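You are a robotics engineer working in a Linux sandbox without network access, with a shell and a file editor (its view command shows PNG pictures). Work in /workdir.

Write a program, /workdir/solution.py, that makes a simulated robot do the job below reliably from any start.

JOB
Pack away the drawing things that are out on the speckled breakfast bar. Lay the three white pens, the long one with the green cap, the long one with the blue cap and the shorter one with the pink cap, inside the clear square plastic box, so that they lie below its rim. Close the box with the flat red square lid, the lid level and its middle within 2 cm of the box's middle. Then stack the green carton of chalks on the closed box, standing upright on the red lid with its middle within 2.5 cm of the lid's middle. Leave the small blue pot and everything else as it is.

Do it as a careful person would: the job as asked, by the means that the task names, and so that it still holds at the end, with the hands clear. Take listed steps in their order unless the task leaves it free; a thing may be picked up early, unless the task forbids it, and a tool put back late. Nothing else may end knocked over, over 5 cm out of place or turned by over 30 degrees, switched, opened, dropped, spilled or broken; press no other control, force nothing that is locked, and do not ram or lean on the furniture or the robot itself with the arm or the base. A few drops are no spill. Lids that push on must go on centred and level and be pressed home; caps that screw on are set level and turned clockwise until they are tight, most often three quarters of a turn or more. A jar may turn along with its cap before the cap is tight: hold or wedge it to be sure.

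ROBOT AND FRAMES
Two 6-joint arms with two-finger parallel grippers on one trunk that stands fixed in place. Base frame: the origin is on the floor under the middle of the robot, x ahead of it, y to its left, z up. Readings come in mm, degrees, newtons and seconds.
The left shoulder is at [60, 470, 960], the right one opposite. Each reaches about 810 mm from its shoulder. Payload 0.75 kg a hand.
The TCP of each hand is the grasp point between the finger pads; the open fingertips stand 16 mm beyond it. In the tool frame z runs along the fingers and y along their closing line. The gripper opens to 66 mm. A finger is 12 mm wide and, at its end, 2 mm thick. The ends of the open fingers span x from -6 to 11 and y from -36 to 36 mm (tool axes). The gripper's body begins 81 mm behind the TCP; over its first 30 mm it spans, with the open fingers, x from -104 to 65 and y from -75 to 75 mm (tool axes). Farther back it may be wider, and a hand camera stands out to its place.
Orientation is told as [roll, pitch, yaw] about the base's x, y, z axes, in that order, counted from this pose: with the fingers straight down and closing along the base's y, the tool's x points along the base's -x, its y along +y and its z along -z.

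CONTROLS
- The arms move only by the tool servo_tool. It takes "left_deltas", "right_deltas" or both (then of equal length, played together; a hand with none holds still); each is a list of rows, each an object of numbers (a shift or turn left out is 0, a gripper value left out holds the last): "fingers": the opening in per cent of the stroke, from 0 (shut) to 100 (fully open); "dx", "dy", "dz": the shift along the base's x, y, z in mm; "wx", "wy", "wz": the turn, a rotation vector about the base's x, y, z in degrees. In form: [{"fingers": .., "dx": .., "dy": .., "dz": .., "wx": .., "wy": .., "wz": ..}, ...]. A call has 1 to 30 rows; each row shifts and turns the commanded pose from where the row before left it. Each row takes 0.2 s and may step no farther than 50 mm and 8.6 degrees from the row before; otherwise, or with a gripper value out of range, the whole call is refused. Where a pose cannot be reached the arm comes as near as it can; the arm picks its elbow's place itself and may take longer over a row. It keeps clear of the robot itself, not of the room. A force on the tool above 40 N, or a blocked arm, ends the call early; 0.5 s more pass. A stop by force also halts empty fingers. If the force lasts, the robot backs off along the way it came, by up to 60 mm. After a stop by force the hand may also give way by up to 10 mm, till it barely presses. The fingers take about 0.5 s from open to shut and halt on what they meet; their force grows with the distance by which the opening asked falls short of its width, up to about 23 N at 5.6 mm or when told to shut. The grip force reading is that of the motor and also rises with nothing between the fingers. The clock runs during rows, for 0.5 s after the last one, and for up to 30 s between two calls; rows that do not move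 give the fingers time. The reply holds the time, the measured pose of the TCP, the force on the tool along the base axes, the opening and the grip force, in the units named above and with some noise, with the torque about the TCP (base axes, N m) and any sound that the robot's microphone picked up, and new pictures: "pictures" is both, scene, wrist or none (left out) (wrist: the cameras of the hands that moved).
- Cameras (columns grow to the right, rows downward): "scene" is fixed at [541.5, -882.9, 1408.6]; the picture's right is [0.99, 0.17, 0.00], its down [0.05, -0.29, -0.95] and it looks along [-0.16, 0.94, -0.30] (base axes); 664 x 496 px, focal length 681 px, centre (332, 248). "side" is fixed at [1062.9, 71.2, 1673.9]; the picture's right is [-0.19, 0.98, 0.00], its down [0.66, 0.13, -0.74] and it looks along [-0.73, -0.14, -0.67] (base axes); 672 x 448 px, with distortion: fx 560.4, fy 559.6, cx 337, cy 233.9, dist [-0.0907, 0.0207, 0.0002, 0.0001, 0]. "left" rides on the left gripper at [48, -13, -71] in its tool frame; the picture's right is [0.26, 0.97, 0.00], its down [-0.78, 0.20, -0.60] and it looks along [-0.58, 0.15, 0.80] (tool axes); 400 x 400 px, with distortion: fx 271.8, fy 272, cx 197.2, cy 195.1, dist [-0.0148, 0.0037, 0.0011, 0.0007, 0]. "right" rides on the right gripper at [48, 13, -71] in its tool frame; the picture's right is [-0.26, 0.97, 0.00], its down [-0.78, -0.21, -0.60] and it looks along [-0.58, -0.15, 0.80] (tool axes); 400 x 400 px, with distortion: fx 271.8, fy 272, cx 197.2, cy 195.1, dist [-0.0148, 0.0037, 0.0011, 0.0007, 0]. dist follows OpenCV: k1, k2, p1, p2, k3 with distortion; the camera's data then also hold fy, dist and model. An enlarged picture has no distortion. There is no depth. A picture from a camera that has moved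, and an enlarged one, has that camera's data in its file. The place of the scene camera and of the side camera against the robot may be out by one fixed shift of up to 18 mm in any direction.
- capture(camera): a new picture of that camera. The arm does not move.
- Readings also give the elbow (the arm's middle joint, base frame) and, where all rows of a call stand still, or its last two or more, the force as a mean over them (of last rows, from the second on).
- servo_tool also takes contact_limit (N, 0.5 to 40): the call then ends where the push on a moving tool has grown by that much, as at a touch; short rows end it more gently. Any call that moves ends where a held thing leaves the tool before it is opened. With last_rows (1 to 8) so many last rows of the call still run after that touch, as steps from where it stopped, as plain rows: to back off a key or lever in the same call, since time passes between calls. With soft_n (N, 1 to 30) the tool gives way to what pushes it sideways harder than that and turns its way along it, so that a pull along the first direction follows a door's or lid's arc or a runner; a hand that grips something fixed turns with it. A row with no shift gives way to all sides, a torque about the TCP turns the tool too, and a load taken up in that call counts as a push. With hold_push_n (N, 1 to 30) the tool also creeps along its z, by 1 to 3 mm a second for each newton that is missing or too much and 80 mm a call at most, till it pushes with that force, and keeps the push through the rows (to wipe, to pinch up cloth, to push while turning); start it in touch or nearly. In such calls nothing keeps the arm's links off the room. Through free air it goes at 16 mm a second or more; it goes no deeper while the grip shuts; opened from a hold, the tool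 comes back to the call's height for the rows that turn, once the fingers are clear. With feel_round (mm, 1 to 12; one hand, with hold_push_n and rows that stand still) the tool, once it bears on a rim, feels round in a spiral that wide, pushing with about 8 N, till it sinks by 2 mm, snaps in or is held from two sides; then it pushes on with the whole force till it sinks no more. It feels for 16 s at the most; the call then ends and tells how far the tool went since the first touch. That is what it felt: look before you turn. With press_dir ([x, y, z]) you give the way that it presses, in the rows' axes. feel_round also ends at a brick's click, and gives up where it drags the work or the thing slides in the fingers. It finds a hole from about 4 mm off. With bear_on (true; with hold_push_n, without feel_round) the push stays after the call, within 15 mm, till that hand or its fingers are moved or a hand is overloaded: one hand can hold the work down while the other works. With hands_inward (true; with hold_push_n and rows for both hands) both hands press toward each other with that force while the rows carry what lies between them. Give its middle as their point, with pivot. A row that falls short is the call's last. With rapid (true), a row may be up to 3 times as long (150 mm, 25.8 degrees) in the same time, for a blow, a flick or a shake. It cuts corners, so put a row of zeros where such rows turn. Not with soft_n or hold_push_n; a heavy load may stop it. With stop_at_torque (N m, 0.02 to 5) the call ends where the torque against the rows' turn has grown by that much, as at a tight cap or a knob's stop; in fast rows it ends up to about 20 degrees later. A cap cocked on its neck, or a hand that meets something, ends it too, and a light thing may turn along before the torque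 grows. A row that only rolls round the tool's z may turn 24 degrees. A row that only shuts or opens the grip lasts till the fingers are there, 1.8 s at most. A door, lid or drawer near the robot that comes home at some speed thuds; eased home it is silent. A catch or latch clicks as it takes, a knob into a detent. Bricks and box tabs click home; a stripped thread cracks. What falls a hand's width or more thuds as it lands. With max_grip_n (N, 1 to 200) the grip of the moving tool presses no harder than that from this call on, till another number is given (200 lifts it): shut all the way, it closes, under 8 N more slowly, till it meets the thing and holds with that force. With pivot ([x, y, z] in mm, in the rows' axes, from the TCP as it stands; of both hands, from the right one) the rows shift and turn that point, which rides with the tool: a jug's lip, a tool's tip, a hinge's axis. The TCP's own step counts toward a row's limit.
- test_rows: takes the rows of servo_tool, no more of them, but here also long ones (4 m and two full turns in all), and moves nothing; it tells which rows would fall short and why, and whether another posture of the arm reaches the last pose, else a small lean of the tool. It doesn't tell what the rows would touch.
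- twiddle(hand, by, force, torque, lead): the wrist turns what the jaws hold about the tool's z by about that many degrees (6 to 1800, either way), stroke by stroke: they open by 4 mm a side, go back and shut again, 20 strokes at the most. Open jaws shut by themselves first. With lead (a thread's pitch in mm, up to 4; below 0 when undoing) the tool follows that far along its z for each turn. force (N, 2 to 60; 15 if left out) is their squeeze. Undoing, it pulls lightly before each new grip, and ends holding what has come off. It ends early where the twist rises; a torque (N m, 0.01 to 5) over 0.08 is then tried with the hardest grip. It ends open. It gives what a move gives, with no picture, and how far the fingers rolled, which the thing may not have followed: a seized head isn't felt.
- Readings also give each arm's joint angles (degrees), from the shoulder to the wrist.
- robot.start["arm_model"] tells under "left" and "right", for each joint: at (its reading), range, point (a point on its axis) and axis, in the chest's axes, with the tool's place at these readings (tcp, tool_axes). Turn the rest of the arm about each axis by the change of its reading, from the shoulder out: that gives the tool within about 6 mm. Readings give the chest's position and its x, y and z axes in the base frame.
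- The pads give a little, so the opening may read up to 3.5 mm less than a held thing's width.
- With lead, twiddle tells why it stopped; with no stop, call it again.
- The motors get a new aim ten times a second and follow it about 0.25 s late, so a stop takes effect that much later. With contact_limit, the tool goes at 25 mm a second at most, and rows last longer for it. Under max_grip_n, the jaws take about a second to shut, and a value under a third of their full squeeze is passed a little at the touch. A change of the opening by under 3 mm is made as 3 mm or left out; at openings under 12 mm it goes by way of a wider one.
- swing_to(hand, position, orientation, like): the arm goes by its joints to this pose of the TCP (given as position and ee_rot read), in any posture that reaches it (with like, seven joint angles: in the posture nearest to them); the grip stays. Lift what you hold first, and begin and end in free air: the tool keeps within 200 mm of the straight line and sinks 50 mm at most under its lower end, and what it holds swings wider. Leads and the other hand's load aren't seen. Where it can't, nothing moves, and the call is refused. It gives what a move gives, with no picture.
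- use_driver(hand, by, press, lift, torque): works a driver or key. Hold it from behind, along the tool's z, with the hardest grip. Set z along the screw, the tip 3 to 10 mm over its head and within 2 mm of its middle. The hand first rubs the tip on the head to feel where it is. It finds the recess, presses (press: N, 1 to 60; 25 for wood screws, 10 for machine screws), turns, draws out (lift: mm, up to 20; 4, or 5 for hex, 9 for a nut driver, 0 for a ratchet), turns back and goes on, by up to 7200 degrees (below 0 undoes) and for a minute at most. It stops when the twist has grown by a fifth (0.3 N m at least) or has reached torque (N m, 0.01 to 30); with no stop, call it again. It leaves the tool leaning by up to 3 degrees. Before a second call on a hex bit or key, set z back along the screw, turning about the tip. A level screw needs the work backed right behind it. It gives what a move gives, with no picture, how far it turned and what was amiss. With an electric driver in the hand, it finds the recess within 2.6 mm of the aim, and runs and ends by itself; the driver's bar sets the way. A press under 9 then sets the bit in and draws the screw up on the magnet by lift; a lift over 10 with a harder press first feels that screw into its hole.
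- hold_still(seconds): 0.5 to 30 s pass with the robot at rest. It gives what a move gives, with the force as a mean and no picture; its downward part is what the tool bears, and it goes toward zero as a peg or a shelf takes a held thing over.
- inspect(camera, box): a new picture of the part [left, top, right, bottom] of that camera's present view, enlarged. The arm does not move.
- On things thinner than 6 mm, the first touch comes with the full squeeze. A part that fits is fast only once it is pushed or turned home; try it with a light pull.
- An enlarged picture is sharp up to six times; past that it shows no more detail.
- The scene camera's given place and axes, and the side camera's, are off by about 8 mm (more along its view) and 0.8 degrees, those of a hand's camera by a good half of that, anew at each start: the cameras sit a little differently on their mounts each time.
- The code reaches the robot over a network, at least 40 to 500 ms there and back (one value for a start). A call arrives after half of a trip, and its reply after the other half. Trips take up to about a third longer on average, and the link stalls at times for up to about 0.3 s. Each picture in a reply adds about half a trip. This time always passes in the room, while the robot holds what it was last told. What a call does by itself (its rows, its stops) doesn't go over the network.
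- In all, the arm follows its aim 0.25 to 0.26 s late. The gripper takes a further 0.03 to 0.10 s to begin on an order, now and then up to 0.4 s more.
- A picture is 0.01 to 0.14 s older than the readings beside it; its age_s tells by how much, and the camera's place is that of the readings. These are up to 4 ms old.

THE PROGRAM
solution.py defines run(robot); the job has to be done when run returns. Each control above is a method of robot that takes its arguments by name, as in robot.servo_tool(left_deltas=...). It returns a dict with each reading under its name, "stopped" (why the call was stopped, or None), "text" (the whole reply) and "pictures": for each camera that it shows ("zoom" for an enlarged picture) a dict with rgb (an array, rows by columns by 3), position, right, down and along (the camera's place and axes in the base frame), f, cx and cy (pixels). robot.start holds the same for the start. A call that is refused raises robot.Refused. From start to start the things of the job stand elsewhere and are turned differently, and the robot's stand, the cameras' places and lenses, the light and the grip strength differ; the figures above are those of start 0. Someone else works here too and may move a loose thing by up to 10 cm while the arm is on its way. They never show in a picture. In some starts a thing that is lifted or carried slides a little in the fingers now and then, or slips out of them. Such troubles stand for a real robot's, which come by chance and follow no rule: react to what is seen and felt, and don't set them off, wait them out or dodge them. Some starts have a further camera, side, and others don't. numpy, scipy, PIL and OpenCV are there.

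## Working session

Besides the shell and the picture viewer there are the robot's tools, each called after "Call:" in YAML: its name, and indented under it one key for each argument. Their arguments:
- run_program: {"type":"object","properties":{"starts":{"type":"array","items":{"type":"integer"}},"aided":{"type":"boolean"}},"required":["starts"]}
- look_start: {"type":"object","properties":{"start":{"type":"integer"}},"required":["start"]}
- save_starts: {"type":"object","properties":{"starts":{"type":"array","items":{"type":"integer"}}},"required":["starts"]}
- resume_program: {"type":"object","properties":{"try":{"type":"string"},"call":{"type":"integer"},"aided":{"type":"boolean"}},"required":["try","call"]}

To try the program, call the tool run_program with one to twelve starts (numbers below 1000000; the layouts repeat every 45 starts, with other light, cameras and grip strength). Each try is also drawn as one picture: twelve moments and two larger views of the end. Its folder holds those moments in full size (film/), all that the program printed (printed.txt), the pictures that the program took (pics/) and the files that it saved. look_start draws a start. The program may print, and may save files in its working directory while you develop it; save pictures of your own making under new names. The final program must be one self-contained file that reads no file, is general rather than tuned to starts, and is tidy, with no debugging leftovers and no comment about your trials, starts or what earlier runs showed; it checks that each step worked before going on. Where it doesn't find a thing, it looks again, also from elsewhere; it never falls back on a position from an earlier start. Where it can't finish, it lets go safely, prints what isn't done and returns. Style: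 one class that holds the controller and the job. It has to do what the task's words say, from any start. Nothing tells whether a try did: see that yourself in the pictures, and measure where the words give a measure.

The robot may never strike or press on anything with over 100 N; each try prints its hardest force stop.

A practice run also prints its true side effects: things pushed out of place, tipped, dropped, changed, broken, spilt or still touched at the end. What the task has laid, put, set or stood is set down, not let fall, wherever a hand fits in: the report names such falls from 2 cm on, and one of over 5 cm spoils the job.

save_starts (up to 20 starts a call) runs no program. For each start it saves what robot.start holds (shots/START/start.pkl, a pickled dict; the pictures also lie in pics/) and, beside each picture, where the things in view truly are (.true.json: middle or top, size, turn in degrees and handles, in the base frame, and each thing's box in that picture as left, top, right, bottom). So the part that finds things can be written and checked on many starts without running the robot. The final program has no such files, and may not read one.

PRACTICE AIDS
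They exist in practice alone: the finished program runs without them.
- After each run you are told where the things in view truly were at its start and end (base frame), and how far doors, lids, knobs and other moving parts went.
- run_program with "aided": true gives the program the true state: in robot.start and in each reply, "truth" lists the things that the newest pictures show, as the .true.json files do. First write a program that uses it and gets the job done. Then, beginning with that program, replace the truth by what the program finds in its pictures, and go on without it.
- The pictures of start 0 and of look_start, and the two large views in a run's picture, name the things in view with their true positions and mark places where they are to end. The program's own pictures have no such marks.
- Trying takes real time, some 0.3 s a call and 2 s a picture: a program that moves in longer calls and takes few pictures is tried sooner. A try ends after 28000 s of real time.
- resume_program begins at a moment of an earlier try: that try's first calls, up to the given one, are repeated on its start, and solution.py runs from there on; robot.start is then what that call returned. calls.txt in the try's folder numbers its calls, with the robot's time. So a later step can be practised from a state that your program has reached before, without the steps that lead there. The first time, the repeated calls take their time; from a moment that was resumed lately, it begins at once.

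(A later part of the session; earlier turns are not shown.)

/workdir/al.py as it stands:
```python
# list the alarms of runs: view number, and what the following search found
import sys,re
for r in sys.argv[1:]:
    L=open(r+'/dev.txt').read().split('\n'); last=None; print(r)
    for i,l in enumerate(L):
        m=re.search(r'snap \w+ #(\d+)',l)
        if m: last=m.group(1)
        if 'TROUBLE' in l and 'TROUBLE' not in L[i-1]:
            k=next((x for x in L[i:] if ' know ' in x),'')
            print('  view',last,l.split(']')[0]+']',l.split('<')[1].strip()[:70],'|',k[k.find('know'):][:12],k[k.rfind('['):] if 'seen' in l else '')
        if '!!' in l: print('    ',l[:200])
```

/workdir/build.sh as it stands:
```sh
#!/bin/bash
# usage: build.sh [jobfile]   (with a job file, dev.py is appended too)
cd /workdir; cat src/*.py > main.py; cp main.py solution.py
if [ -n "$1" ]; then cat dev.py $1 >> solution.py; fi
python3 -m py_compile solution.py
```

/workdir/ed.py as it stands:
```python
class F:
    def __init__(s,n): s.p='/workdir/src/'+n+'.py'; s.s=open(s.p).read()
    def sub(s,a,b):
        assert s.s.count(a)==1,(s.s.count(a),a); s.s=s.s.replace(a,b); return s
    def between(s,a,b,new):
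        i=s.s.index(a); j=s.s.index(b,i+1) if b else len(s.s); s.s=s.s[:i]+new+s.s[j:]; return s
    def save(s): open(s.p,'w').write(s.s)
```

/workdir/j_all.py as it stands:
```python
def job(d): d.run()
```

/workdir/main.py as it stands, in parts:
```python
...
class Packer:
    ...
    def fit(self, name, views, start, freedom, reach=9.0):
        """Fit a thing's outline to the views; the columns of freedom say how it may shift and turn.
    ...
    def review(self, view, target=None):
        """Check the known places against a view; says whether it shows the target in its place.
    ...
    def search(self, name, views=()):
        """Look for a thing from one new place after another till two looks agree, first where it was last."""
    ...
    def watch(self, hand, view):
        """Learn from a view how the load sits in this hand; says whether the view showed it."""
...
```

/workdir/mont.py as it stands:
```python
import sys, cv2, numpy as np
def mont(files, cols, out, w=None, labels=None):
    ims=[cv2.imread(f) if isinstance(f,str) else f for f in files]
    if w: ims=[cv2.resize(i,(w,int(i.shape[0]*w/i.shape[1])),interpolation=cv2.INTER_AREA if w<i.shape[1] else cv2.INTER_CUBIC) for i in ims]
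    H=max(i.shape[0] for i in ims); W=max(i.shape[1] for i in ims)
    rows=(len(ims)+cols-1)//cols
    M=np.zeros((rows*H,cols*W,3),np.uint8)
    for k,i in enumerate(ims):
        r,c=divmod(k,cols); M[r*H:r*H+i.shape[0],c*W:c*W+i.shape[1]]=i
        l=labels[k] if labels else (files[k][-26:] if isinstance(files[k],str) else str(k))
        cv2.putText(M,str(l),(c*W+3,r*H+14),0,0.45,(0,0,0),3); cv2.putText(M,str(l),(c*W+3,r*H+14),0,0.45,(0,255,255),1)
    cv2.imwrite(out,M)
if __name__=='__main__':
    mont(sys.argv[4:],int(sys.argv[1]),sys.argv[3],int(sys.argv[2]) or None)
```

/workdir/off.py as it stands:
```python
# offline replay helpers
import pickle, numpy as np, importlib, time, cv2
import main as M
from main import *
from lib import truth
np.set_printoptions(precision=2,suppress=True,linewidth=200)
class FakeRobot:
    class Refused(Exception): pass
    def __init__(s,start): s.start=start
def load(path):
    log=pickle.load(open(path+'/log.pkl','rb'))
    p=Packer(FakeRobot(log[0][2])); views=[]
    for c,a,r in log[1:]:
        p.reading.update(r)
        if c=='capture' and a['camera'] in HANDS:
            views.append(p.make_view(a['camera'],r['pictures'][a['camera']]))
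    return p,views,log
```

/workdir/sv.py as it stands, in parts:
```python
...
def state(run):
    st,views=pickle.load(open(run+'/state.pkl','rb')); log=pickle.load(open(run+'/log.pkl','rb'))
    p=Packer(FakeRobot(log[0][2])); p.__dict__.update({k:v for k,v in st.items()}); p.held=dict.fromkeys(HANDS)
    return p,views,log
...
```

View /workdir/v/sv.png

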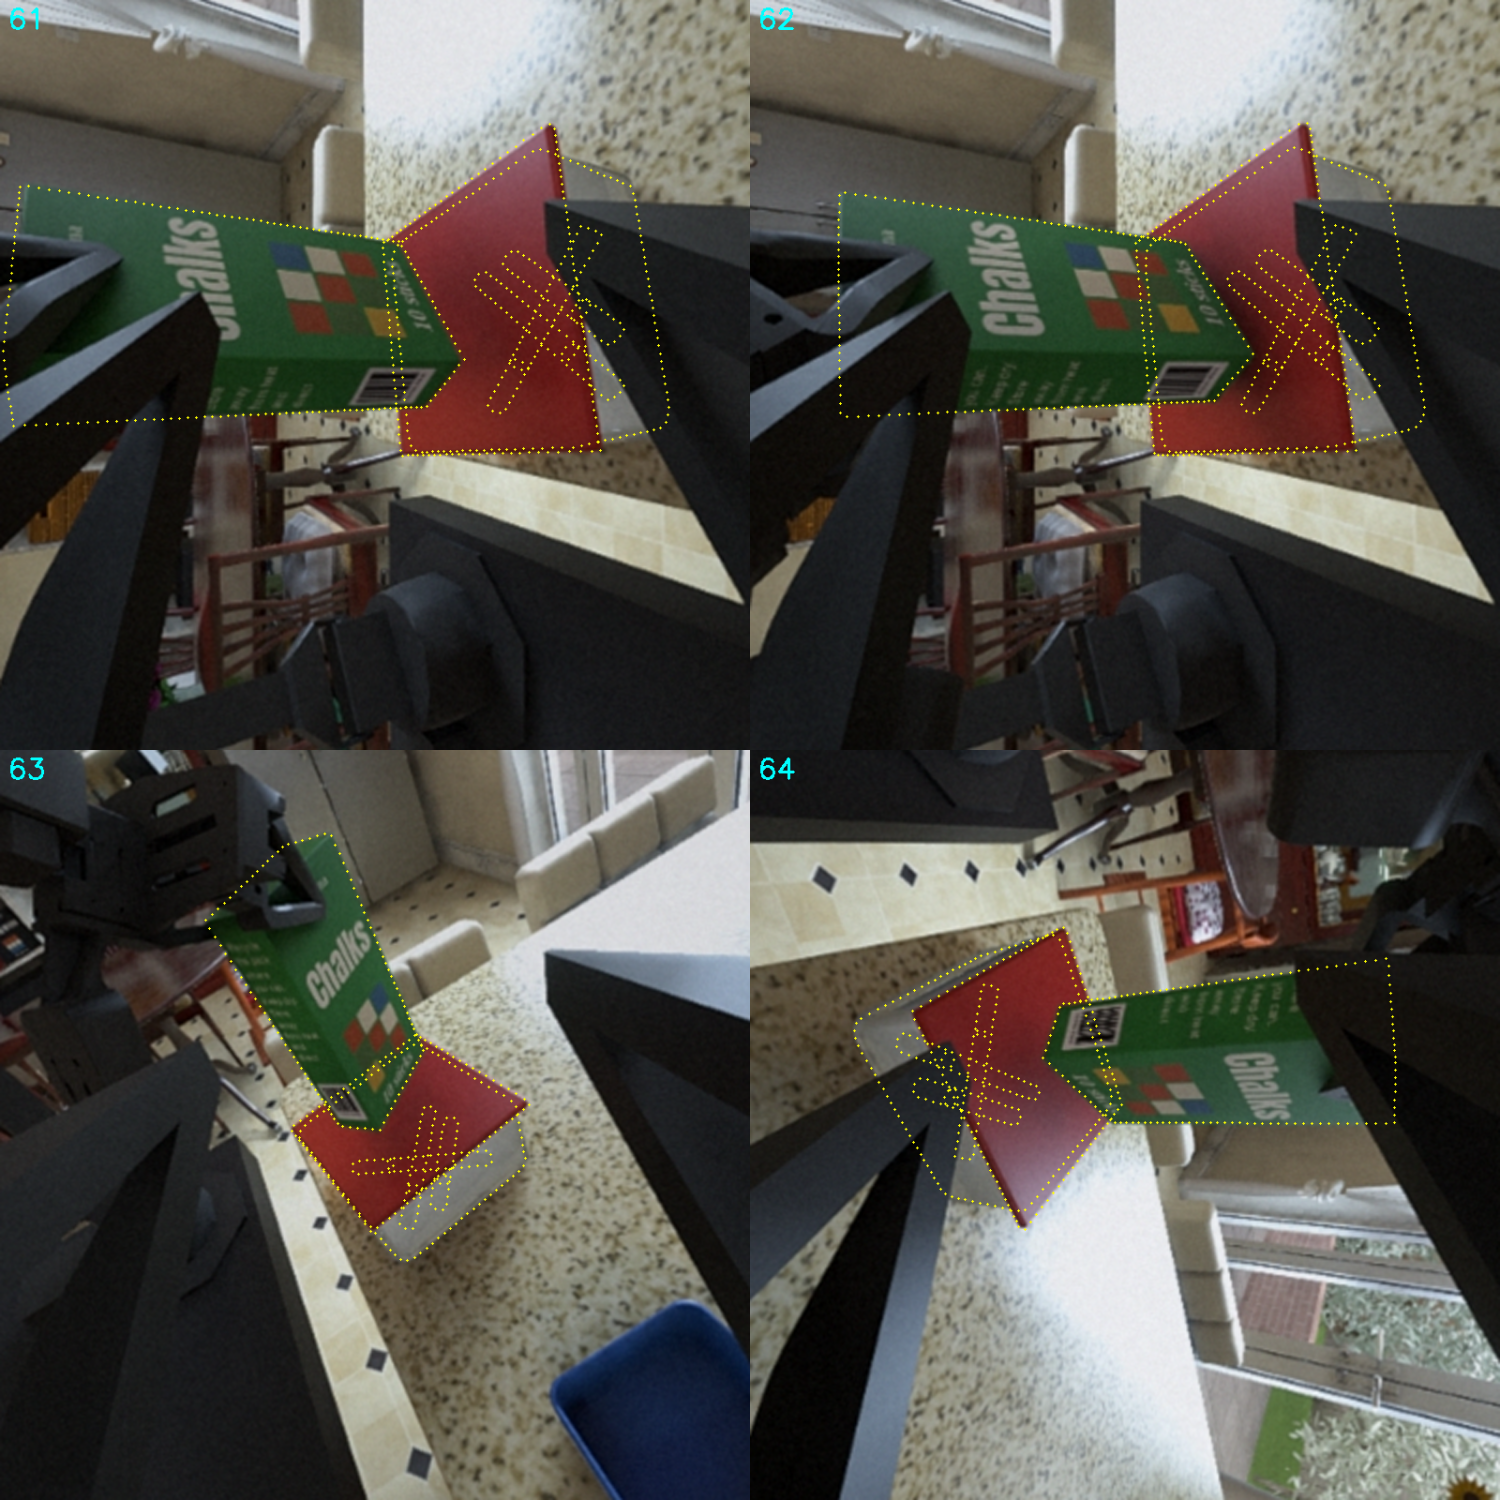

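```bash
cd /workdir && cat > t_held.py <<'EOF'
# fit scores of the held carton / lid in the other hand's views
from sv import *
import glob
name=sys.argv[1]
for run in sys.argv[2:]:
    try: p,views,log=state(run)
    except Exception as e: continue
    L=open(run+'/dev.txt').read().split('\n'); ids=[]; cur=None
    import re
    for i,l in enumerate(L):
        if '> stack_carton' in l: cur='carton'
        if '> lay_lid' in l: cur='lid'
        m=re.search(r'snap \w+ #(\d+)',l)
        if m and '> watch' in L[i+1] and cur==name: ids.append(int(m.group(1)))
    out=[]
    for k in ids:
        i,v,th=views[k]; p.things=dict(th)
        t=th[name]; R=t[:3,:3]
        G=np.diag([10,1.5,10,2,8,1.5]) if name=='carton' else np.diag([10,10,1.5,2,2,8])
        f=p.fit(name,[v],t,block_diag(R,R)@G,20.0)
        out.append('#%d %.2f/%.2f/%.1f/%d%s'%(k,f.met,f.filling,f.doubt,f.count,'' if f.good and f.doubt<2.5 else '**')); del v.colours
    print(run[5:],' '.join(out))
EOF
python3 t_held.py carton runs/011* runs/012* runs/014*; python3 t_held.py lid runs/011* runs/012* runs/014*
```

```text
011_start1 
011_start12 #71 0.84/0.80/1.4/102 #72 0.83/0.82/1.6/90
011_start20 #64 0.90/0.73/3.1/46** #65 0.84/0.76/2.0/84 #66 0.84/0.72/2.0/81
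011_start23 #58 0.91/0.69/1.7/114 #59 0.87/0.73/1.2/115
011_start29 #66 0.91/0.79/1.5/99 #67 0.92/0.80/1.6/94
011_start9 #56 0.89/0.79/1.6/102 #57 0.89/0.82/1.6/88
012_start10 #64 0.90/0.83/1.5/107 #65 0.88/0.87/1.6/97
012_start13 #59 0.85/0.90/1.9/80 #60 0.83/0.89/2.0/78
012_start14 #58 0.80/0.76/1.1/133 #59 0.89/0.74/1.1/127
012_start3 #54 0.91/0.81/0.8/134 #55 0.96/0.78/1.0/120
012_start7 #58 0.85/0.72/1.9/83 #59 0.82/0.79/1.1/126 #60 0.82/0.79/1.2/114
012_start8 #55 0.76/0.66/1.3/127 #56 0.81/0.71/1.3/123
014_start16 #60 0.85/0.75/2.9/75** #61 0.92/0.63/1.3/113 #62 0.87/0.68/2.6/110** #63 0.86/0.85/3.3/76** #64 0.94/0.65/3.1/85** #65 0.84/0.65/1.4/125 #66 0.84/0.66/1.3/123
014_start17 #59 0.95/0.83/1.5/101 #60 0.95/0.81/1.5/96
014_start18 #62 0.85/0.85/2.5/66** #63 0.82/0.82/2.5/60
014_start19 #56 0.92/0.64/2.4/70 #57 0.86/0.61/2.6/65** #58 0.92/0.73/2.3/68 #59 0.86/0.68/2.4/65
014_start21 #56 0.84/0.77/1.9/92 #57 0.81/0.74/2.2/81
014_start22 #60 0.89/0.81/1.8/83 #61 0.84/0.80/1.8/78
011_start1 
011_start12 #47 0.88/1.00/2.4/63 #48 0.94/1.00/1.1/123 #51 0.94/1.00/1.2/118 #52 0.91/1.00/1.2/119 #53 0.90/1.00/1.2/115
011_start20 #45 0.95/1.00/1.3/113 #46 0.94/1.00/1.1/118 #47 0.94/0.99/1.2/116 #50 0.92/1.00/1.3/111 #51 0.94/1.00/1.4/110 #52 0.95/1.00/1.4/109
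011_start23 #45 0.96/1.00/1.0/117 #46 0.94/1.00/1.4/97 #47 0.94/1.00/1.5/94 #48 0.93/1.00/1.5/92
011_start29 #41 0.76/1.00/2.4/65 #42 0.83/1.00/1.3/114 #43 0.84/1.00/1.3/114 #44 0.93/1.00/1.3/114
011_start9 #41 0.83/1.00/1.0/138 #42 0.91/1.00/0.9/151 #43 0.87/1.00/1.7/96 #44 0.90/1.00/1.6/94 #45 0.89/1.00/1.6/92
012_start10 #51 0.80/1.00/1.6/100 #52 0.90/1.00/1.6/97 #53 0.91/1.00/1.6/95 #54 0.92/1.00/1.6/93
012_start13 #45 0.82/1.00/1.6/102 #46 0.92/1.00/1.6/96 #47 0.91/1.00/1.7/93 #48 0.94/1.00/1.6/93
012_start14 #45 0.91/1.00/1.1/126 #46 0.94/1.00/1.5/95 #47 0.93/1.00/1.6/90 #48 0.95/1.00/1.6/91
012_start3 #41 0.90/0.95/1.2/132 #42 0.86/1.00/1.2/116 #43 0.88/1.00/1.2/108 #44 0.91/1.00/1.3/104
012_start7 #45 0.95/0.99/0.8/153 #46 0.94/1.00/1.2/118 #47 0.94/1.00/1.2/115 #48 0.94/1.00/1.2/114
012_start8 #42 0.79/1.00/1.6/101 #43 0.92/1.00/1.5/96 #44 0.92/1.00/1.5/94 #45 0.92/1.00/1.5/92
014_start16 #47 0.95/0.99/1.2/120 #48 0.93/1.00/1.5/96 #49 0.93/1.00/1.5/94 #50 0.93/1.00/1.5/92
014_start17 #45 0.95/1.00/1.4/96 #46 0.82/0.87/1.2/141 #47 0.83/0.87/1.2/138 #48 0.85/0.91/1.0/136
014_start18 #46 0.79/1.00/1.7/98 #47 0.91/1.00/1.2/108 #48 0.95/1.00/1.2/102 #49 0.91/1.00/1.3/99
014_start19 #42 0.94/1.00/0.7/156 #43 0.94/1.00/0.7/156 #44 0.94/1.00/0.8/153 #45 0.95/1.00/0.8/147
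014_start21 #42 0.92/0.98/1.1/129 #43 0.93/1.00/0.7/144 #44 0.92/1.00/0.7/150 #45 0.93/1.00/0.8/146
014_start22 #44 0.91/1.00/2.6/60** #45 0.96/1.00/1.0/128 #46 0.95/1.00/1.0/130 #47 0.96/1.00/0.9/139
```

```bash
cd /workdir && for s in 16 18 19; do echo == $s; awk '/> pack_pen pink/,/> close_box/' runs/014_start$s/dev.txt | grep -v "settle\|> review\|< review" | cut -c1-150 | tail -24; done
```

```text
== 16
[89 t220 w477]  > pack_pen pink
[89 t220 w477]   > plan_pen pink
[89 t220 w479]   < plan_pen merit 11.6 left
[89 t220 w479]   > take
[90 t229 w494]    > verify pink left
[91 t229 w496]     snap left #33 True [ 0.1 -0.2 -0.3  0.1 -0.1  0.1] q [ 31  35  53   4  91 125]
[91 t229 w496]      know pink [500.7 207.7 917. ] yaw 90.6 tilt 0.0 [-0.3 -0.6 -0.  -0.   0.   0.3]
[92 t232 w499]    gap left 27.0 -> 26.9 0.0
[94 t233 w503]    snap left #34 True [-0.5  0.2 -1.3  0.1  0.  -0. ] q [ 32  35  57   4  88 126]
[94 t233 w503]     know pink [500.7 207.6 917. ] yaw 90.7 tilt 0.0 [ 0.  -0.1 -0.  -0.   0.   0.1]
[97 t237 w511]    snap left #35 True [-0.5  0.2 -1.   0.1 -0.1 -0. ] q [ 31  35  61   4  83 126]
[97 t237 w511]     know pink [500.7 207.7 917. ] yaw 90.7 tilt 0.0 [ 0.1  0.1 -0.  -0.   0.   0. ]
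[100 t242 w519]    gap left 0 -> 12.4 22.2
[102 t248 w535]   > verify box left
[103 t248 w536]    snap left #36 True [-0.3 -0.  -0.3  0.1  0.1 -0. ] q [23  7 82 21 94 83]
[105 t252 w545]   snap left #37 True [-0.3 -0.  -0.3  0.1  0.1 -0. ] q [23  7 91 21 86 80]
[108 t259 w566]   gap left 22 -> 22.5 0.1
[110 t264 w575]   gap left 66.0 -> 66.0 0.0
[111 t264 w576]   snap left #38 True [-0.3  0.   0.1  0.  -0.  -0.1] q [23  7 82 21 94 83]
[111 t264 w576]   > cap_in_box pink
[111 t264 w576]   < cap_in_box True
[111 t264 w576]   know pink [391.3 265.9 920. ] yaw 54.5 tilt 0.0 [  0.    0.  -23.6  15.4  -9.9  -0.1]
[111 t264 w576]  > close_box
== 18
[86 t216 w419]    > verify pink right
[87 t216 w421]     snap right #30 True [-0.6  0.5 -0.2  0.1  0.2  0.2] q [ 38  33  57   6  75 -56]
[87 t216 w421]      know pink [ 499.3 -103.9  917. ] yaw 89.4 tilt 0.0 [-0.  -0.9  0.  -0.  -0.   0.2]
[88 t218 w424]    gap right 27.0 -> 27.0 0.1
[90 t220 w428]    snap right #31 True [-0.9  0.4 -0.3  0.1  0.1  0.2] q [ 38  34  59   6  72 -56]
[90 t220 w428]     know pink [ 499.3 -104.1  917. ] yaw 89.3 tilt 0.0 [-0.  -0.2  0.  -0.   0.  -0.1]
[93 t223 w434]    snap right #32 True [-0.6  0.5 -0.   0.2  0.2  0.2] q [ 38  35  61   6  69 -56]
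[93 t223 w435]     know pink [ 499.3 -104.2  917. ] yaw 89.2 tilt 0.0 [ 0.  -0.1  0.  -0.  -0.  -0.1]
[96 t228 w443]    gap right 0 -> 12.5 32.9
[98 t235 w458]   > verify box right
[99 t235 w459]    snap right #33 False  q [ 58  20  62  -7  92 -77]
[101 t238 w466]   snap right #34 False  q [ 58  20  71  -7  83 -76]
[104 t245 w483]   gap right 22 -> 22.4 0.1
[106 t250 w495]   gap right 66.0 -> 66.1 0.1
[107 t250 w496]   snap right #35 True [-0.1  0.9 -0.2  0.1  0.1  0. ] q [ 57  20  62  -7  92 -77]
[107 t250 w496]   > cap_in_box pink
[107 t250 w496]   < cap_in_box False
[107 t250 w496]  > search pink
[109 t258 w509]   snap right #36 True [ 0.6  0.1  0.3  0.1 -0.1  0.1] q [ 40  12  56  31 105  54]
[111 t262 w519]   snap right #37 True [ 0.2 -0.  -0.6  0.   0.  -0. ] q [ 25  -7  94  48  68 106]
[111 t262 w520]   > cap_in_box pink
[111 t262 w520]   < cap_in_box True
[111 t262 w520]   know pink [338.  -86.4 920. ] yaw 129.4 tilt 0.0 [  0.    0.  -23.5  13.2  11.6  -0.1]
[111 t262 w520]  > close_box
== 19
[82 t180 w369]  > pack_pen pink
[82 t180 w369]   > plan_pen pink
[82 t180 w370]   < plan_pen merit 4.6 left
[82 t180 w370]   > take
[83 t182 w375]    gap left 45 -> 44.8 0.1
[84 t187 w382]    > verify pink left
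[85 t187 w383]     snap left #28 True [-0.6 -0.1 -1.   0.1 -0.1  0. ] q [ 14  45  43  40  92 -73]
[85 t187 w383]      know pink [549.6 150.3 917. ] yaw 89.5 tilt 0.0 [-0.4 -1.8  0.   0.   0.   0.6]
[86 t188 w386]    gap left 21.0 -> 20.9 0.1
[88 t190 w389]    snap left #29 True [-0.5 -0.1 -0.9  0.  -0.1  0. ] q [ 16  45  46  41  89 -74]
[88 t190 w389]     know pink [549.6 150.5 917. ] yaw 89.5 tilt 0.0 [-0.   0.2  0.   0.   0.   0. ]
[92 t194 w396]    snap left #30 True [-0.7 -0.1 -1.1  0.1 -0.1  0.1] q [ 17  46  49  41  86 -75]
[95 t198 w403]    gap left 0 -> 12.5 33.4
[97 t204 w418]   > verify box left
[98 t204 w419]    snap left #31 True [-0.4 -0.1 -0.5  0.  -0.1  0.1] q [ 24  23  58  23 108 -82]
[100 t206 w426]   snap left #32 False  q [ 24  22  68  22 100 -85]
[103 t213 w440]   gap left 22 -> 22.4 0.0
[105 t217 w448]   gap left 66.0 -> 66.1 0.0
[106 t217 w449]   snap left #33 True [-0.4  0.2 -0.5  0.1 -0.1 -0. ] q [ 24  23  59  22 108 -82]
[106 t217 w449]   > cap_in_box pink
[106 t217 w449]   < cap_in_box True
[106 t217 w449]   know pink [411.2 204.3 920. ] yaw 64.8 tilt 0.0 [  0.    0.  -24.3 -15.3   7.9   0.1]
[106 t217 w449]  > close_box
```

```bash
cd /workdir && cat > /tmp/e2.py <<'EOF'
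from ed import F
F('d_find').sub("found.good = found.met > 0.5 and found.filling > 0.55","found.good = found.met > 0.5 and found.filling > (0.42 if found.met > 0.75 else 0.55)").save()
f=F('e_job')
f.sub('''    def watch(self, hand, view):
        """Learn from a view how the load sits in this hand; says whether the view showed it."""''','''    def watch(self, hand, view, doubt=2.5):
        """Learn from a view how the load sits in this hand; says whether the view showed it well enough."""''')
f.sub('''        if found.good and found.doubt < 2.5:
            load.pose = np.linalg.inv(tool) @ found.pose
        return found.good and found.doubt < 2.5
''','''        if found.good and found.doubt < doubt:
            load.pose = np.linalg.inv(tool) @ found.pose
        return found.good and found.doubt < doubt
''')
f.sub("if self.watch(hand, view) and self.review(view, onto):","if self.watch(hand, view, 2.5 + 0.5 * attempt) and self.review(view, onto):")
f.sub("if not self.watch(hand, view):","if not self.watch(hand, view, 5.0):")
f.save()
EOF
python3 /tmp/e2.py && ./build.sh j_all.py && cat t_rev3.py | head -30 && timeout 550 python3 t_rev3.py runs/014_start16 runs/014_start19 runs/014_start21
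```

```text
# false alarm / detection rates of review() over logged views
from ds import *
import sys
rng=np.random.default_rng(0)
from collections import defaultdict
S=defaultdict(list)
for run in sys.argv[1:]:
    p,D=dataset(run); p.alarms=Counter()
    for k,v,th,ok in D[16:]:
        v.open=p.open_part(v)
        for n in ok:
            for disp in (0,1):
                p.things=dict(th); p.packed=set(); p.lost=set(THINGS)-{n}; p.alarms.clear()
                if n in ('lid','carton') and not any(abs(th[n][2,3]-z)<3.5 for z in (966,981,985,1000,1078)): continue
                if disp:
                    if n=='box' and p.closed(): continue
                    p.things[n]=moved(th[n],rng.uniform(25,70)*heading(rng.uniform(0,360)))
                try: r='ok' if p.review(v,n) else '?'
                except Trouble: r='gone'
                S[n,disp].append((r,run[5:].replace('start','')+':%d:%s'%(k,n)))
for (n,d),L in sorted(S.items()):
    print(n,d,Counter(r for r,_ in L),' '.join(x for r,x in L if r==('gone','ok')[d]))
blue 0 Counter({'?': 19, 'ok': 13}) 
blue 1 Counter({'?': 25, 'gone': 7}) 
box 0 Counter({'ok': 81, '?': 61, 'gone': 1}) 014_19:16:box
box 1 Counter({'?': 87, 'gone': 22}) 
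carton 0 Counter({'?': 90, 'ok': 37}) 
carton 1 Counter({'?': 99, 'gone': 28}) 
green 0 Counter({'ok': 9}) 
green 1 Counter({'gone': 8, '?': 1}) 
lid 0 Counter({'ok': 69, '?': 63}) 
lid 1 Counter({'?': 103, 'gone': 29}) 
pink 0 Counter({'?': 32, 'ok': 18}) 
pink 1 Counter({'?': 40, 'gone': 10}) 
```

Call:
run_program:
  starts: [24,25,26,27,28,49]
  aided: true

```text
start 24: the program ran to its end; ended at 430 s after 222 calls; force stops 0; side effects: none; picture: runs/015_start24/film.png
truly, at the start (base frame, mm): green felt pen middle [312.0, 20.0, 916.0], turned 90.0 degrees; food box middle [399.0, 169.0, 945.0], turned 88.0 degrees; blue felt pen middle [312.0, 270.0, 916.0], turned 90.0 degrees; pink marker pen middle [500.0, 102.0, 917.0], turned 0.0 degrees; food box lid middle [400.0, -100.0, 966.0], turned 0.0 degrees; chalks box middle [565.0, 80.0, 1000.0], turned 0.0 degrees; dumpling press lever middle [380.0, -589.0, 1023.0], turned to 105.0 degrees (shut 0.0, open 105.0); lettuce heart middle [514.0, -524.0, 942.0], turned 0.0 degrees; lettuce heart middle [521.0, -466.0, 940.0], turned 3.0 degrees; dumpling press middle [380.0, -692.0, 935.0], turned 0.0 degrees; salad board middle [515.0, -490.0, 915.0], turned 0.0 degrees; filled dumpling wrapper middle [550.0, -655.0, 931.0], turned 0.0 degrees; snack pot middle [400.0, -100.0, 935.0], turned 0.0 degrees; blue-sprig dumpling plate middle [550.0, -690.0, 919.0], turned 86.0 degrees; filled dumpling wrapper middle [550.0, -725.0, 931.0], turned 0.0 degrees
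truly, at the end (base frame, mm): green felt pen middle [376.0, 170.0, 920.0], turned 132.0 degrees; food box middle [376.0, 170.0, 945.0], turned 88.0 degrees; blue felt pen middle [375.0, 169.0, 933.0], turned 42.0 degrees; pink marker pen middle [431.0, 174.0, 929.0], turned -169.0 degrees; food box lid middle [374.0, 167.0, 981.0], turned -2.0 degrees; chalks box middle [373.0, 162.0, 1078.0], turned 30.0 degrees; dumpling press lever middle [380.0, -589.0, 1023.0], turned to 105.0 degrees (shut 0.0, open 105.0); lettuce heart middle [521.0, -466.0, 940.0], turned 3.0 degrees; lettuce heart middle [514.0, -524.0, 942.0], turned 0.0 degrees; salad board middle [515.0, -490.0, 915.0], turned 0.0 degrees; dumpling press middle [380.0, -692.0, 935.0], turned 0.0 degrees; snack pot middle [400.0, -100.0, 935.0], turned 0.0 degrees
truly, parts that move: dumpling press lever turns from 0 (shut) to 105 (open) degrees: 105 at the start, 105 to 105 on the way, 105 at the end; near bar stool seat turns from -180 (shut) to 180 (open) degrees: -0 at the start, -0 to -0 on the way, -0 at the end
Trouble: not seen where expected: the pink pen.
The pens are in the box, the lid is on and the carton stands on it.

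start 25: the program ran to its end; ended at 478 s after 226 calls; force stops 0; side effects: none; picture: runs/015_start25/film.png
truly, at the start (base frame, mm): green felt pen middle [312.0, -80.0, 916.0], turned 90.0 degrees; food box middle [363.0, 28.0, 945.0], turned -4.0 degrees; blue felt pen middle [312.0, 170.0, 916.0], turned 90.0 degrees; pink marker pen middle [500.0, 2.0, 917.0], turned 0.0 degrees; food box lid middle [400.0, -200.0, 966.0], turned 0.0 degrees; chalks box middle [650.0, 33.0, 1000.0], turned 0.0 degrees; snack pot middle [400.0, -200.0, 935.0], turned 0.0 degrees; bunch of chrysanthemums middle [690.0, -331.0, 1142.0], turned 0.0 degrees
truly, at the end (base frame, mm): green felt pen middle [367.0, 27.0, 920.0], turned -58.0 degrees; food box middle [364.0, 28.0, 945.0], turned -4.0 degrees; blue felt pen middle [378.0, 12.0, 920.0], turned -55.0 degrees; pink marker pen middle [366.0, -35.0, 929.0], turned 82.0 degrees; food box lid middle [368.0, 27.0, 981.0], turned -4.0 degrees; chalks box middle [368.0, 23.0, 1078.0], turned 18.0 degrees; snack pot middle [400.0, -200.0, 935.0], turned 0.0 degrees; dumpling press lever middle [380.0, -689.0, 1023.0], turned to 105.0 degrees (shut 0.0, open 105.0); lettuce heart middle [521.0, -566.0, 940.0], turned 3.0 degrees; lettuce heart middle [514.0, -624.0, 942.0], turned 0.0 degrees; salad board middle [515.0, -590.0, 915.0], turned 0.0 degrees
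truly, parts that move: dumpling press lever turns from 0 (shut) to 105 (open) degrees: 105 at the start, 105 to 105 on the way, 105 at the end; near bar stool seat turns from -180 (shut) to 180 (open) degrees: -0 at the start, -0 to -0 on the way, -0 at the end
The pens are in the box, the lid is on and the carton stands on it.

start 26: the program ran to its end; ended at 373 s after 199 calls; force stops 0; side effects: none; picture: runs/015_start26/film.png
truly, at the start (base frame, mm): green felt pen middle [312.0, -180.0, 916.0], turned 90.0 degrees; food box middle [388.0, -37.0, 945.0], turned 9.0 degrees; blue felt pen middle [312.0, 70.0, 916.0], turned 90.0 degrees; pink marker pen middle [500.0, -98.0, 917.0], turned 0.0 degrees; food box lid middle [400.0, -300.0, 966.0], turned 0.0 degrees; chalks box middle [641.0, -193.0, 1000.0], turned 0.0 degrees; snack pot middle [400.0, -300.0, 935.0], turned 0.0 degrees; bunch of chrysanthemums middle [690.0, -431.0, 1142.0], turned 0.0 degrees
truly, at the end (base frame, mm): green felt pen middle [382.0, -37.0, 920.0], turned 55.0 degrees; food box middle [388.0, -37.0, 945.0], turned 9.0 degrees; blue felt pen middle [391.0, -37.0, 933.0], turned 146.0 degrees; pink marker pen middle [365.0, -28.0, 933.0], turned -35.0 degrees; food box lid middle [390.0, -34.0, 981.0], turned 9.0 degrees; chalks box middle [387.0, -32.0, 1078.0], turned 50.0 degrees; snack pot middle [400.0, -300.0, 935.0], turned 0.0 degrees
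truly, parts that move: near bar stool seat turns from -180 (shut) to 180 (open) degrees: -0 at the start, -0 to -0 on the way, -0 at the end
The pens are in the box, the lid is on and the carton stands on it.

start 27: the program ran to its end; ended at 383 s after 189 calls; force stops 0; side effects: none; picture: runs/015_start27/film.png
truly, at the start (base frame, mm): green felt pen middle [312.0, -230.0, 916.0], turned 90.0 degrees; food box middle [335.0, -96.0, 945.0], turned -2.0 degrees; blue felt pen middle [312.0, 20.0, 916.0], turned 90.0 degrees; pink marker pen middle [500.0, -148.0, 917.0], turned 0.0 degrees; food box lid middle [400.0, -350.0, 966.0], turned 0.0 degrees; chalks box middle [559.0, -248.0, 1000.0], turned 0.0 degrees; snack pot middle [400.0, -350.0, 935.0], turned 0.0 degrees
truly, at the end (base frame, mm): green felt pen middle [335.0, -93.0, 920.0], turned 42.0 degrees; food box middle [335.0, -96.0, 945.0], turned -2.0 degrees; blue felt pen middle [335.0, -79.0, 932.0], turned 135.0 degrees; pink marker pen middle [313.0, -150.0, 921.0], turned -103.0 degrees; food box lid middle [338.0, -95.0, 981.0], turned -2.0 degrees; chalks box middle [334.0, -93.0, 1078.0], turned 60.0 degrees; snack pot middle [400.0, -350.0, 935.0], turned 0.0 degrees
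truly, parts that move: near bar stool seat turns from -180 (shut) to 180 (open) degrees: -0 at the start, -0 to -0 on the way, -0 at the end
The pens are in the box, the lid is on and the carton stands on it.

start 28: the program ran to its end; ended at 446 s after 186 calls; force stops 0; side effects: none; picture: runs/015_start28/film.png
truly, at the start (base frame, mm): green felt pen middle [312.0, 20.0, 916.0], turned 90.0 degrees; food box middle [358.0, 163.0, 945.0], turned 83.0 degrees; blue felt pen middle [312.0, 270.0, 916.0], turned 90.0 degrees; pink marker pen middle [500.0, 102.0, 917.0], turned 0.0 degrees; food box lid middle [400.0, -100.0, 966.0], turned 0.0 degrees; chalks box middle [621.0, 37.0, 1000.0], turned 0.0 degrees; dumpling press lever middle [380.0, -589.0, 1023.0], turned to 105.0 degrees (shut 0.0, open 105.0); lettuce heart middle [514.0, -524.0, 942.0], turned 0.0 degrees; lettuce heart middle [521.0, -466.0, 940.0], turned 3.0 degrees; salad board middle [515.0, -490.0, 915.0], turned 0.0 degrees; dumpling press middle [380.0, -692.0, 935.0], turned 0.0 degrees; filled dumpling wrapper middle [550.0, -655.0, 931.0], turned 0.0 degrees; blue-sprig dumpling plate middle [550.0, -690.0, 919.0], turned 86.0 degrees; snack pot middle [400.0, -100.0, 935.0], turned 0.0 degrees; filled dumpling wrapper middle [550.0, -725.0, 931.0], turned 0.0 degrees
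truly, at the end (base frame, mm): green felt pen middle [355.0, 160.0, 920.0], turned 128.0 degrees; food box middle [358.0, 163.0, 945.0], turned 83.0 degrees; blue felt pen middle [358.0, 161.0, 933.0], turned 38.0 degrees; pink marker pen middle [364.0, 214.0, 928.0], turned 66.0 degrees; food box lid middle [360.0, 159.0, 981.0], turned -7.0 degrees; chalks box middle [359.0, 155.0, 1078.0], turned 21.0 degrees; dumpling press lever middle [380.0, -589.0, 1023.0], turned to 105.0 degrees (shut 0.0, open 105.0); lettuce heart middle [521.0, -466.0, 940.0], turned 3.0 degrees; lettuce heart middle [514.0, -524.0, 942.0], turned 0.0 degrees; salad board middle [515.0, -490.0, 915.0], turned 0.0 degrees; dumpling press middle [380.0, -692.0, 935.0], turned 0.0 degrees; snack pot middle [400.0, -100.0, 935.0], turned 0.0 degrees
truly, parts that move: dumpling press lever turns from 0 (shut) to 105 (open) degrees: 105 at the start, 105 to 105 on the way, 105 at the end; near bar stool seat turns from -180 (shut) to 180 (open) degrees: -0 at the start, -0 to -0 on the way, -0 at the end
The pens are in the box, the lid is on and the carton stands on it.

start 49: the program ran to its end; ended at 435 s after 225 calls; force stops 0; side effects: none; picture: runs/015_start49/film.png
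truly, at the start (base frame, mm): green felt pen middle [312.0, -130.0, 916.0], turned 90.0 degrees; food box middle [389.0, 11.0, 945.0], turned -7.0 degrees; blue felt pen middle [312.0, 120.0, 916.0], turned 90.0 degrees; pink marker pen middle [500.0, -48.0, 917.0], turned 0.0 degrees; food box lid middle [400.0, -250.0, 966.0], turned 0.0 degrees; chalks box middle [592.0, -93.0, 1000.0], turned 0.0 degrees; snack pot middle [400.0, -250.0, 935.0], turned 0.0 degrees
truly, at the end (base frame, mm): green felt pen middle [358.0, 8.0, 920.0], turned 130.0 degrees; food box middle [350.0, 17.0, 945.0], turned -7.0 degrees; blue felt pen middle [338.0, 32.0, 920.0], turned -50.0 degrees; pink marker pen middle [347.0, 34.0, 933.0], turned 50.0 degrees; food box lid middle [351.0, 16.0, 981.0], turned -7.0 degrees; chalks box middle [350.0, 19.0, 1078.0], turned 10.0 degrees; snack pot middle [400.0, -250.0, 935.0], turned 0.0 degrees
truly, parts that move: near bar stool seat turns from -180 (shut) to 180 (open) degrees: -0 at the start, -0 to -0 on the way, -0 at the end; dumpling press lever turns from 0 (shut) to 105 (open) degrees: 105 at the start, 105 to 105 on the way, 105 at the end
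The pens are in the box, the lid is on and the carton stands on it.
```

```bash
cd /workdir && python3 al.py runs/015_* && python3 slip.py runs/015_*; grep -c "make_room" runs/015_*/dev.txt; for s in 24 25 49; do echo == $s; grep -n "> \(pack_pen\|close_box\|lay_lid\|push\|make_room\|stack_carton\|search\)" runs/015_start$s/dev.txt | cut -d: -f2 | tr '\n' ';' | sed 's/  */ /g'; echo; done
```

```text
runs/015_start24
  view 34 [104 t216 w652] review TROUBLE not seen where expected: the pink pen | know pink [4 [-19.   46.1  -0.    0.    0.   -1.6]
runs/015_start25
runs/015_start26
runs/015_start27
runs/015_start28
runs/015_start49
015_start24 green 5/3 5/3; blue 1/2 1/2; pink 2/2 2/2 3/4 35/8; lid 3/2 5/1 3/1 3/1; carton 2/0 2/2 JUMPS [(103, 'pink marker pen', [-20.0, 46.0])]
015_start25 green 3/0 3/0; blue 2/0 2/0 11/13; pink 1/1 1/1; lid 5/1 3/0 1/1 1/0; carton 2/1 1/1 JUMPS []
015_start26 green 2/0 2/0; blue 0/0 1/0; pink 2/0 1/0; lid 3/1 3/0 4/1 4/1; carton 2/0 1/2 JUMPS []
015_start27 green 2/0 2/0; blue 3/0 4/0; pink 2/0 1/0 44/18; lid 5/1 3/0 2/1 2/1; carton 3/0 1/2 JUMPS []
015_start28 green 3/0 3/0; blue 2/0 2/0; pink 3/0 2/0; lid 5/1 4/1 2/0 3/1; carton 1/1 2/2 JUMPS []
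015_start49 green 1/0 0/0; blue 1/1 1/2 26/13; pink 4/0 4/1 4/1 11/18 11/18 11/18; lid 5/1 5/2 1/1 1/0; carton 3/0 1/1 JUMPS []
runs/015_start24/dev.txt:2
runs/015_start25/dev.txt:0
runs/015_start26/dev.txt:0
runs/015_start27/dev.txt:0
runs/015_start28/dev.txt:0
runs/015_start49/dev.txt:2
== 24
[36 t74 w237] > pack_pen green;[61 t137 w412] > search green;[65 t143 w430] > pack_pen blue;[85 t178 w537] > pack_pen pink;[85 t178 w538] > make_room pink -1.3775536638824155;[85 t178 w542] > push box;[97 t201 w607] > search box;[104 t216 w652] > search pink;[110 t229 w686] > pack_pen pink;[137 t276 w862] > close_box;[137 t276 w862] > lay_lid;[137 t276 w862] > search box;[173 t340 w1049] > search lid;[177 t353 w1076] > close_box;[177 t353 w1077] > push lid;[189 t371 w1121] > search lid;[194 t378 w1141] > stack_carton;[218 t416 w1265] > search carton;
== 25
[35 t69 w203] > pack_pen green;[57 t132 w369] > search green;[61 t142 w395] > pack_pen blue;[84 t188 w529] > pack_pen pink;[107 t230 w662] > close_box;[107 t230 w662] > lay_lid;[107 t230 w662] > search box;[147 t305 w887] > search lid;[151 t318 w920] > close_box;[151 t318 w920] > push lid;[162 t336 w963] > search lid;[167 t343 w978] > search box;[172 t357 w1008] > close_box;[172 t357 w1009] > push lid;[186 t380 w1055] > search lid;[191 t396 w1094] > stack_carton;[222 t462 w1276] > search carton;
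== 49
[36 t68 w211] > pack_pen green;[59 t129 w383] > pack_pen blue;[82 t171 w513] > pack_pen pink;[82 t171 w513] > make_room pink 2.2099010008270925;[82 t171 w516] > push box;[94 t192 w578] > search box;[129 t252 w768] > search pink;[134 t262 w793] > close_box;[134 t262 w793] > lay_lid;[134 t262 w793] > search box;[171 t330 w978] > search lid;[174 t341 w1004] > close_box;[174 t341 w1004] > push lid;[189 t363 w1056] > search lid;[194 t372 w1078] > stack_carton;[221 t420 w1225] > search carton;
```

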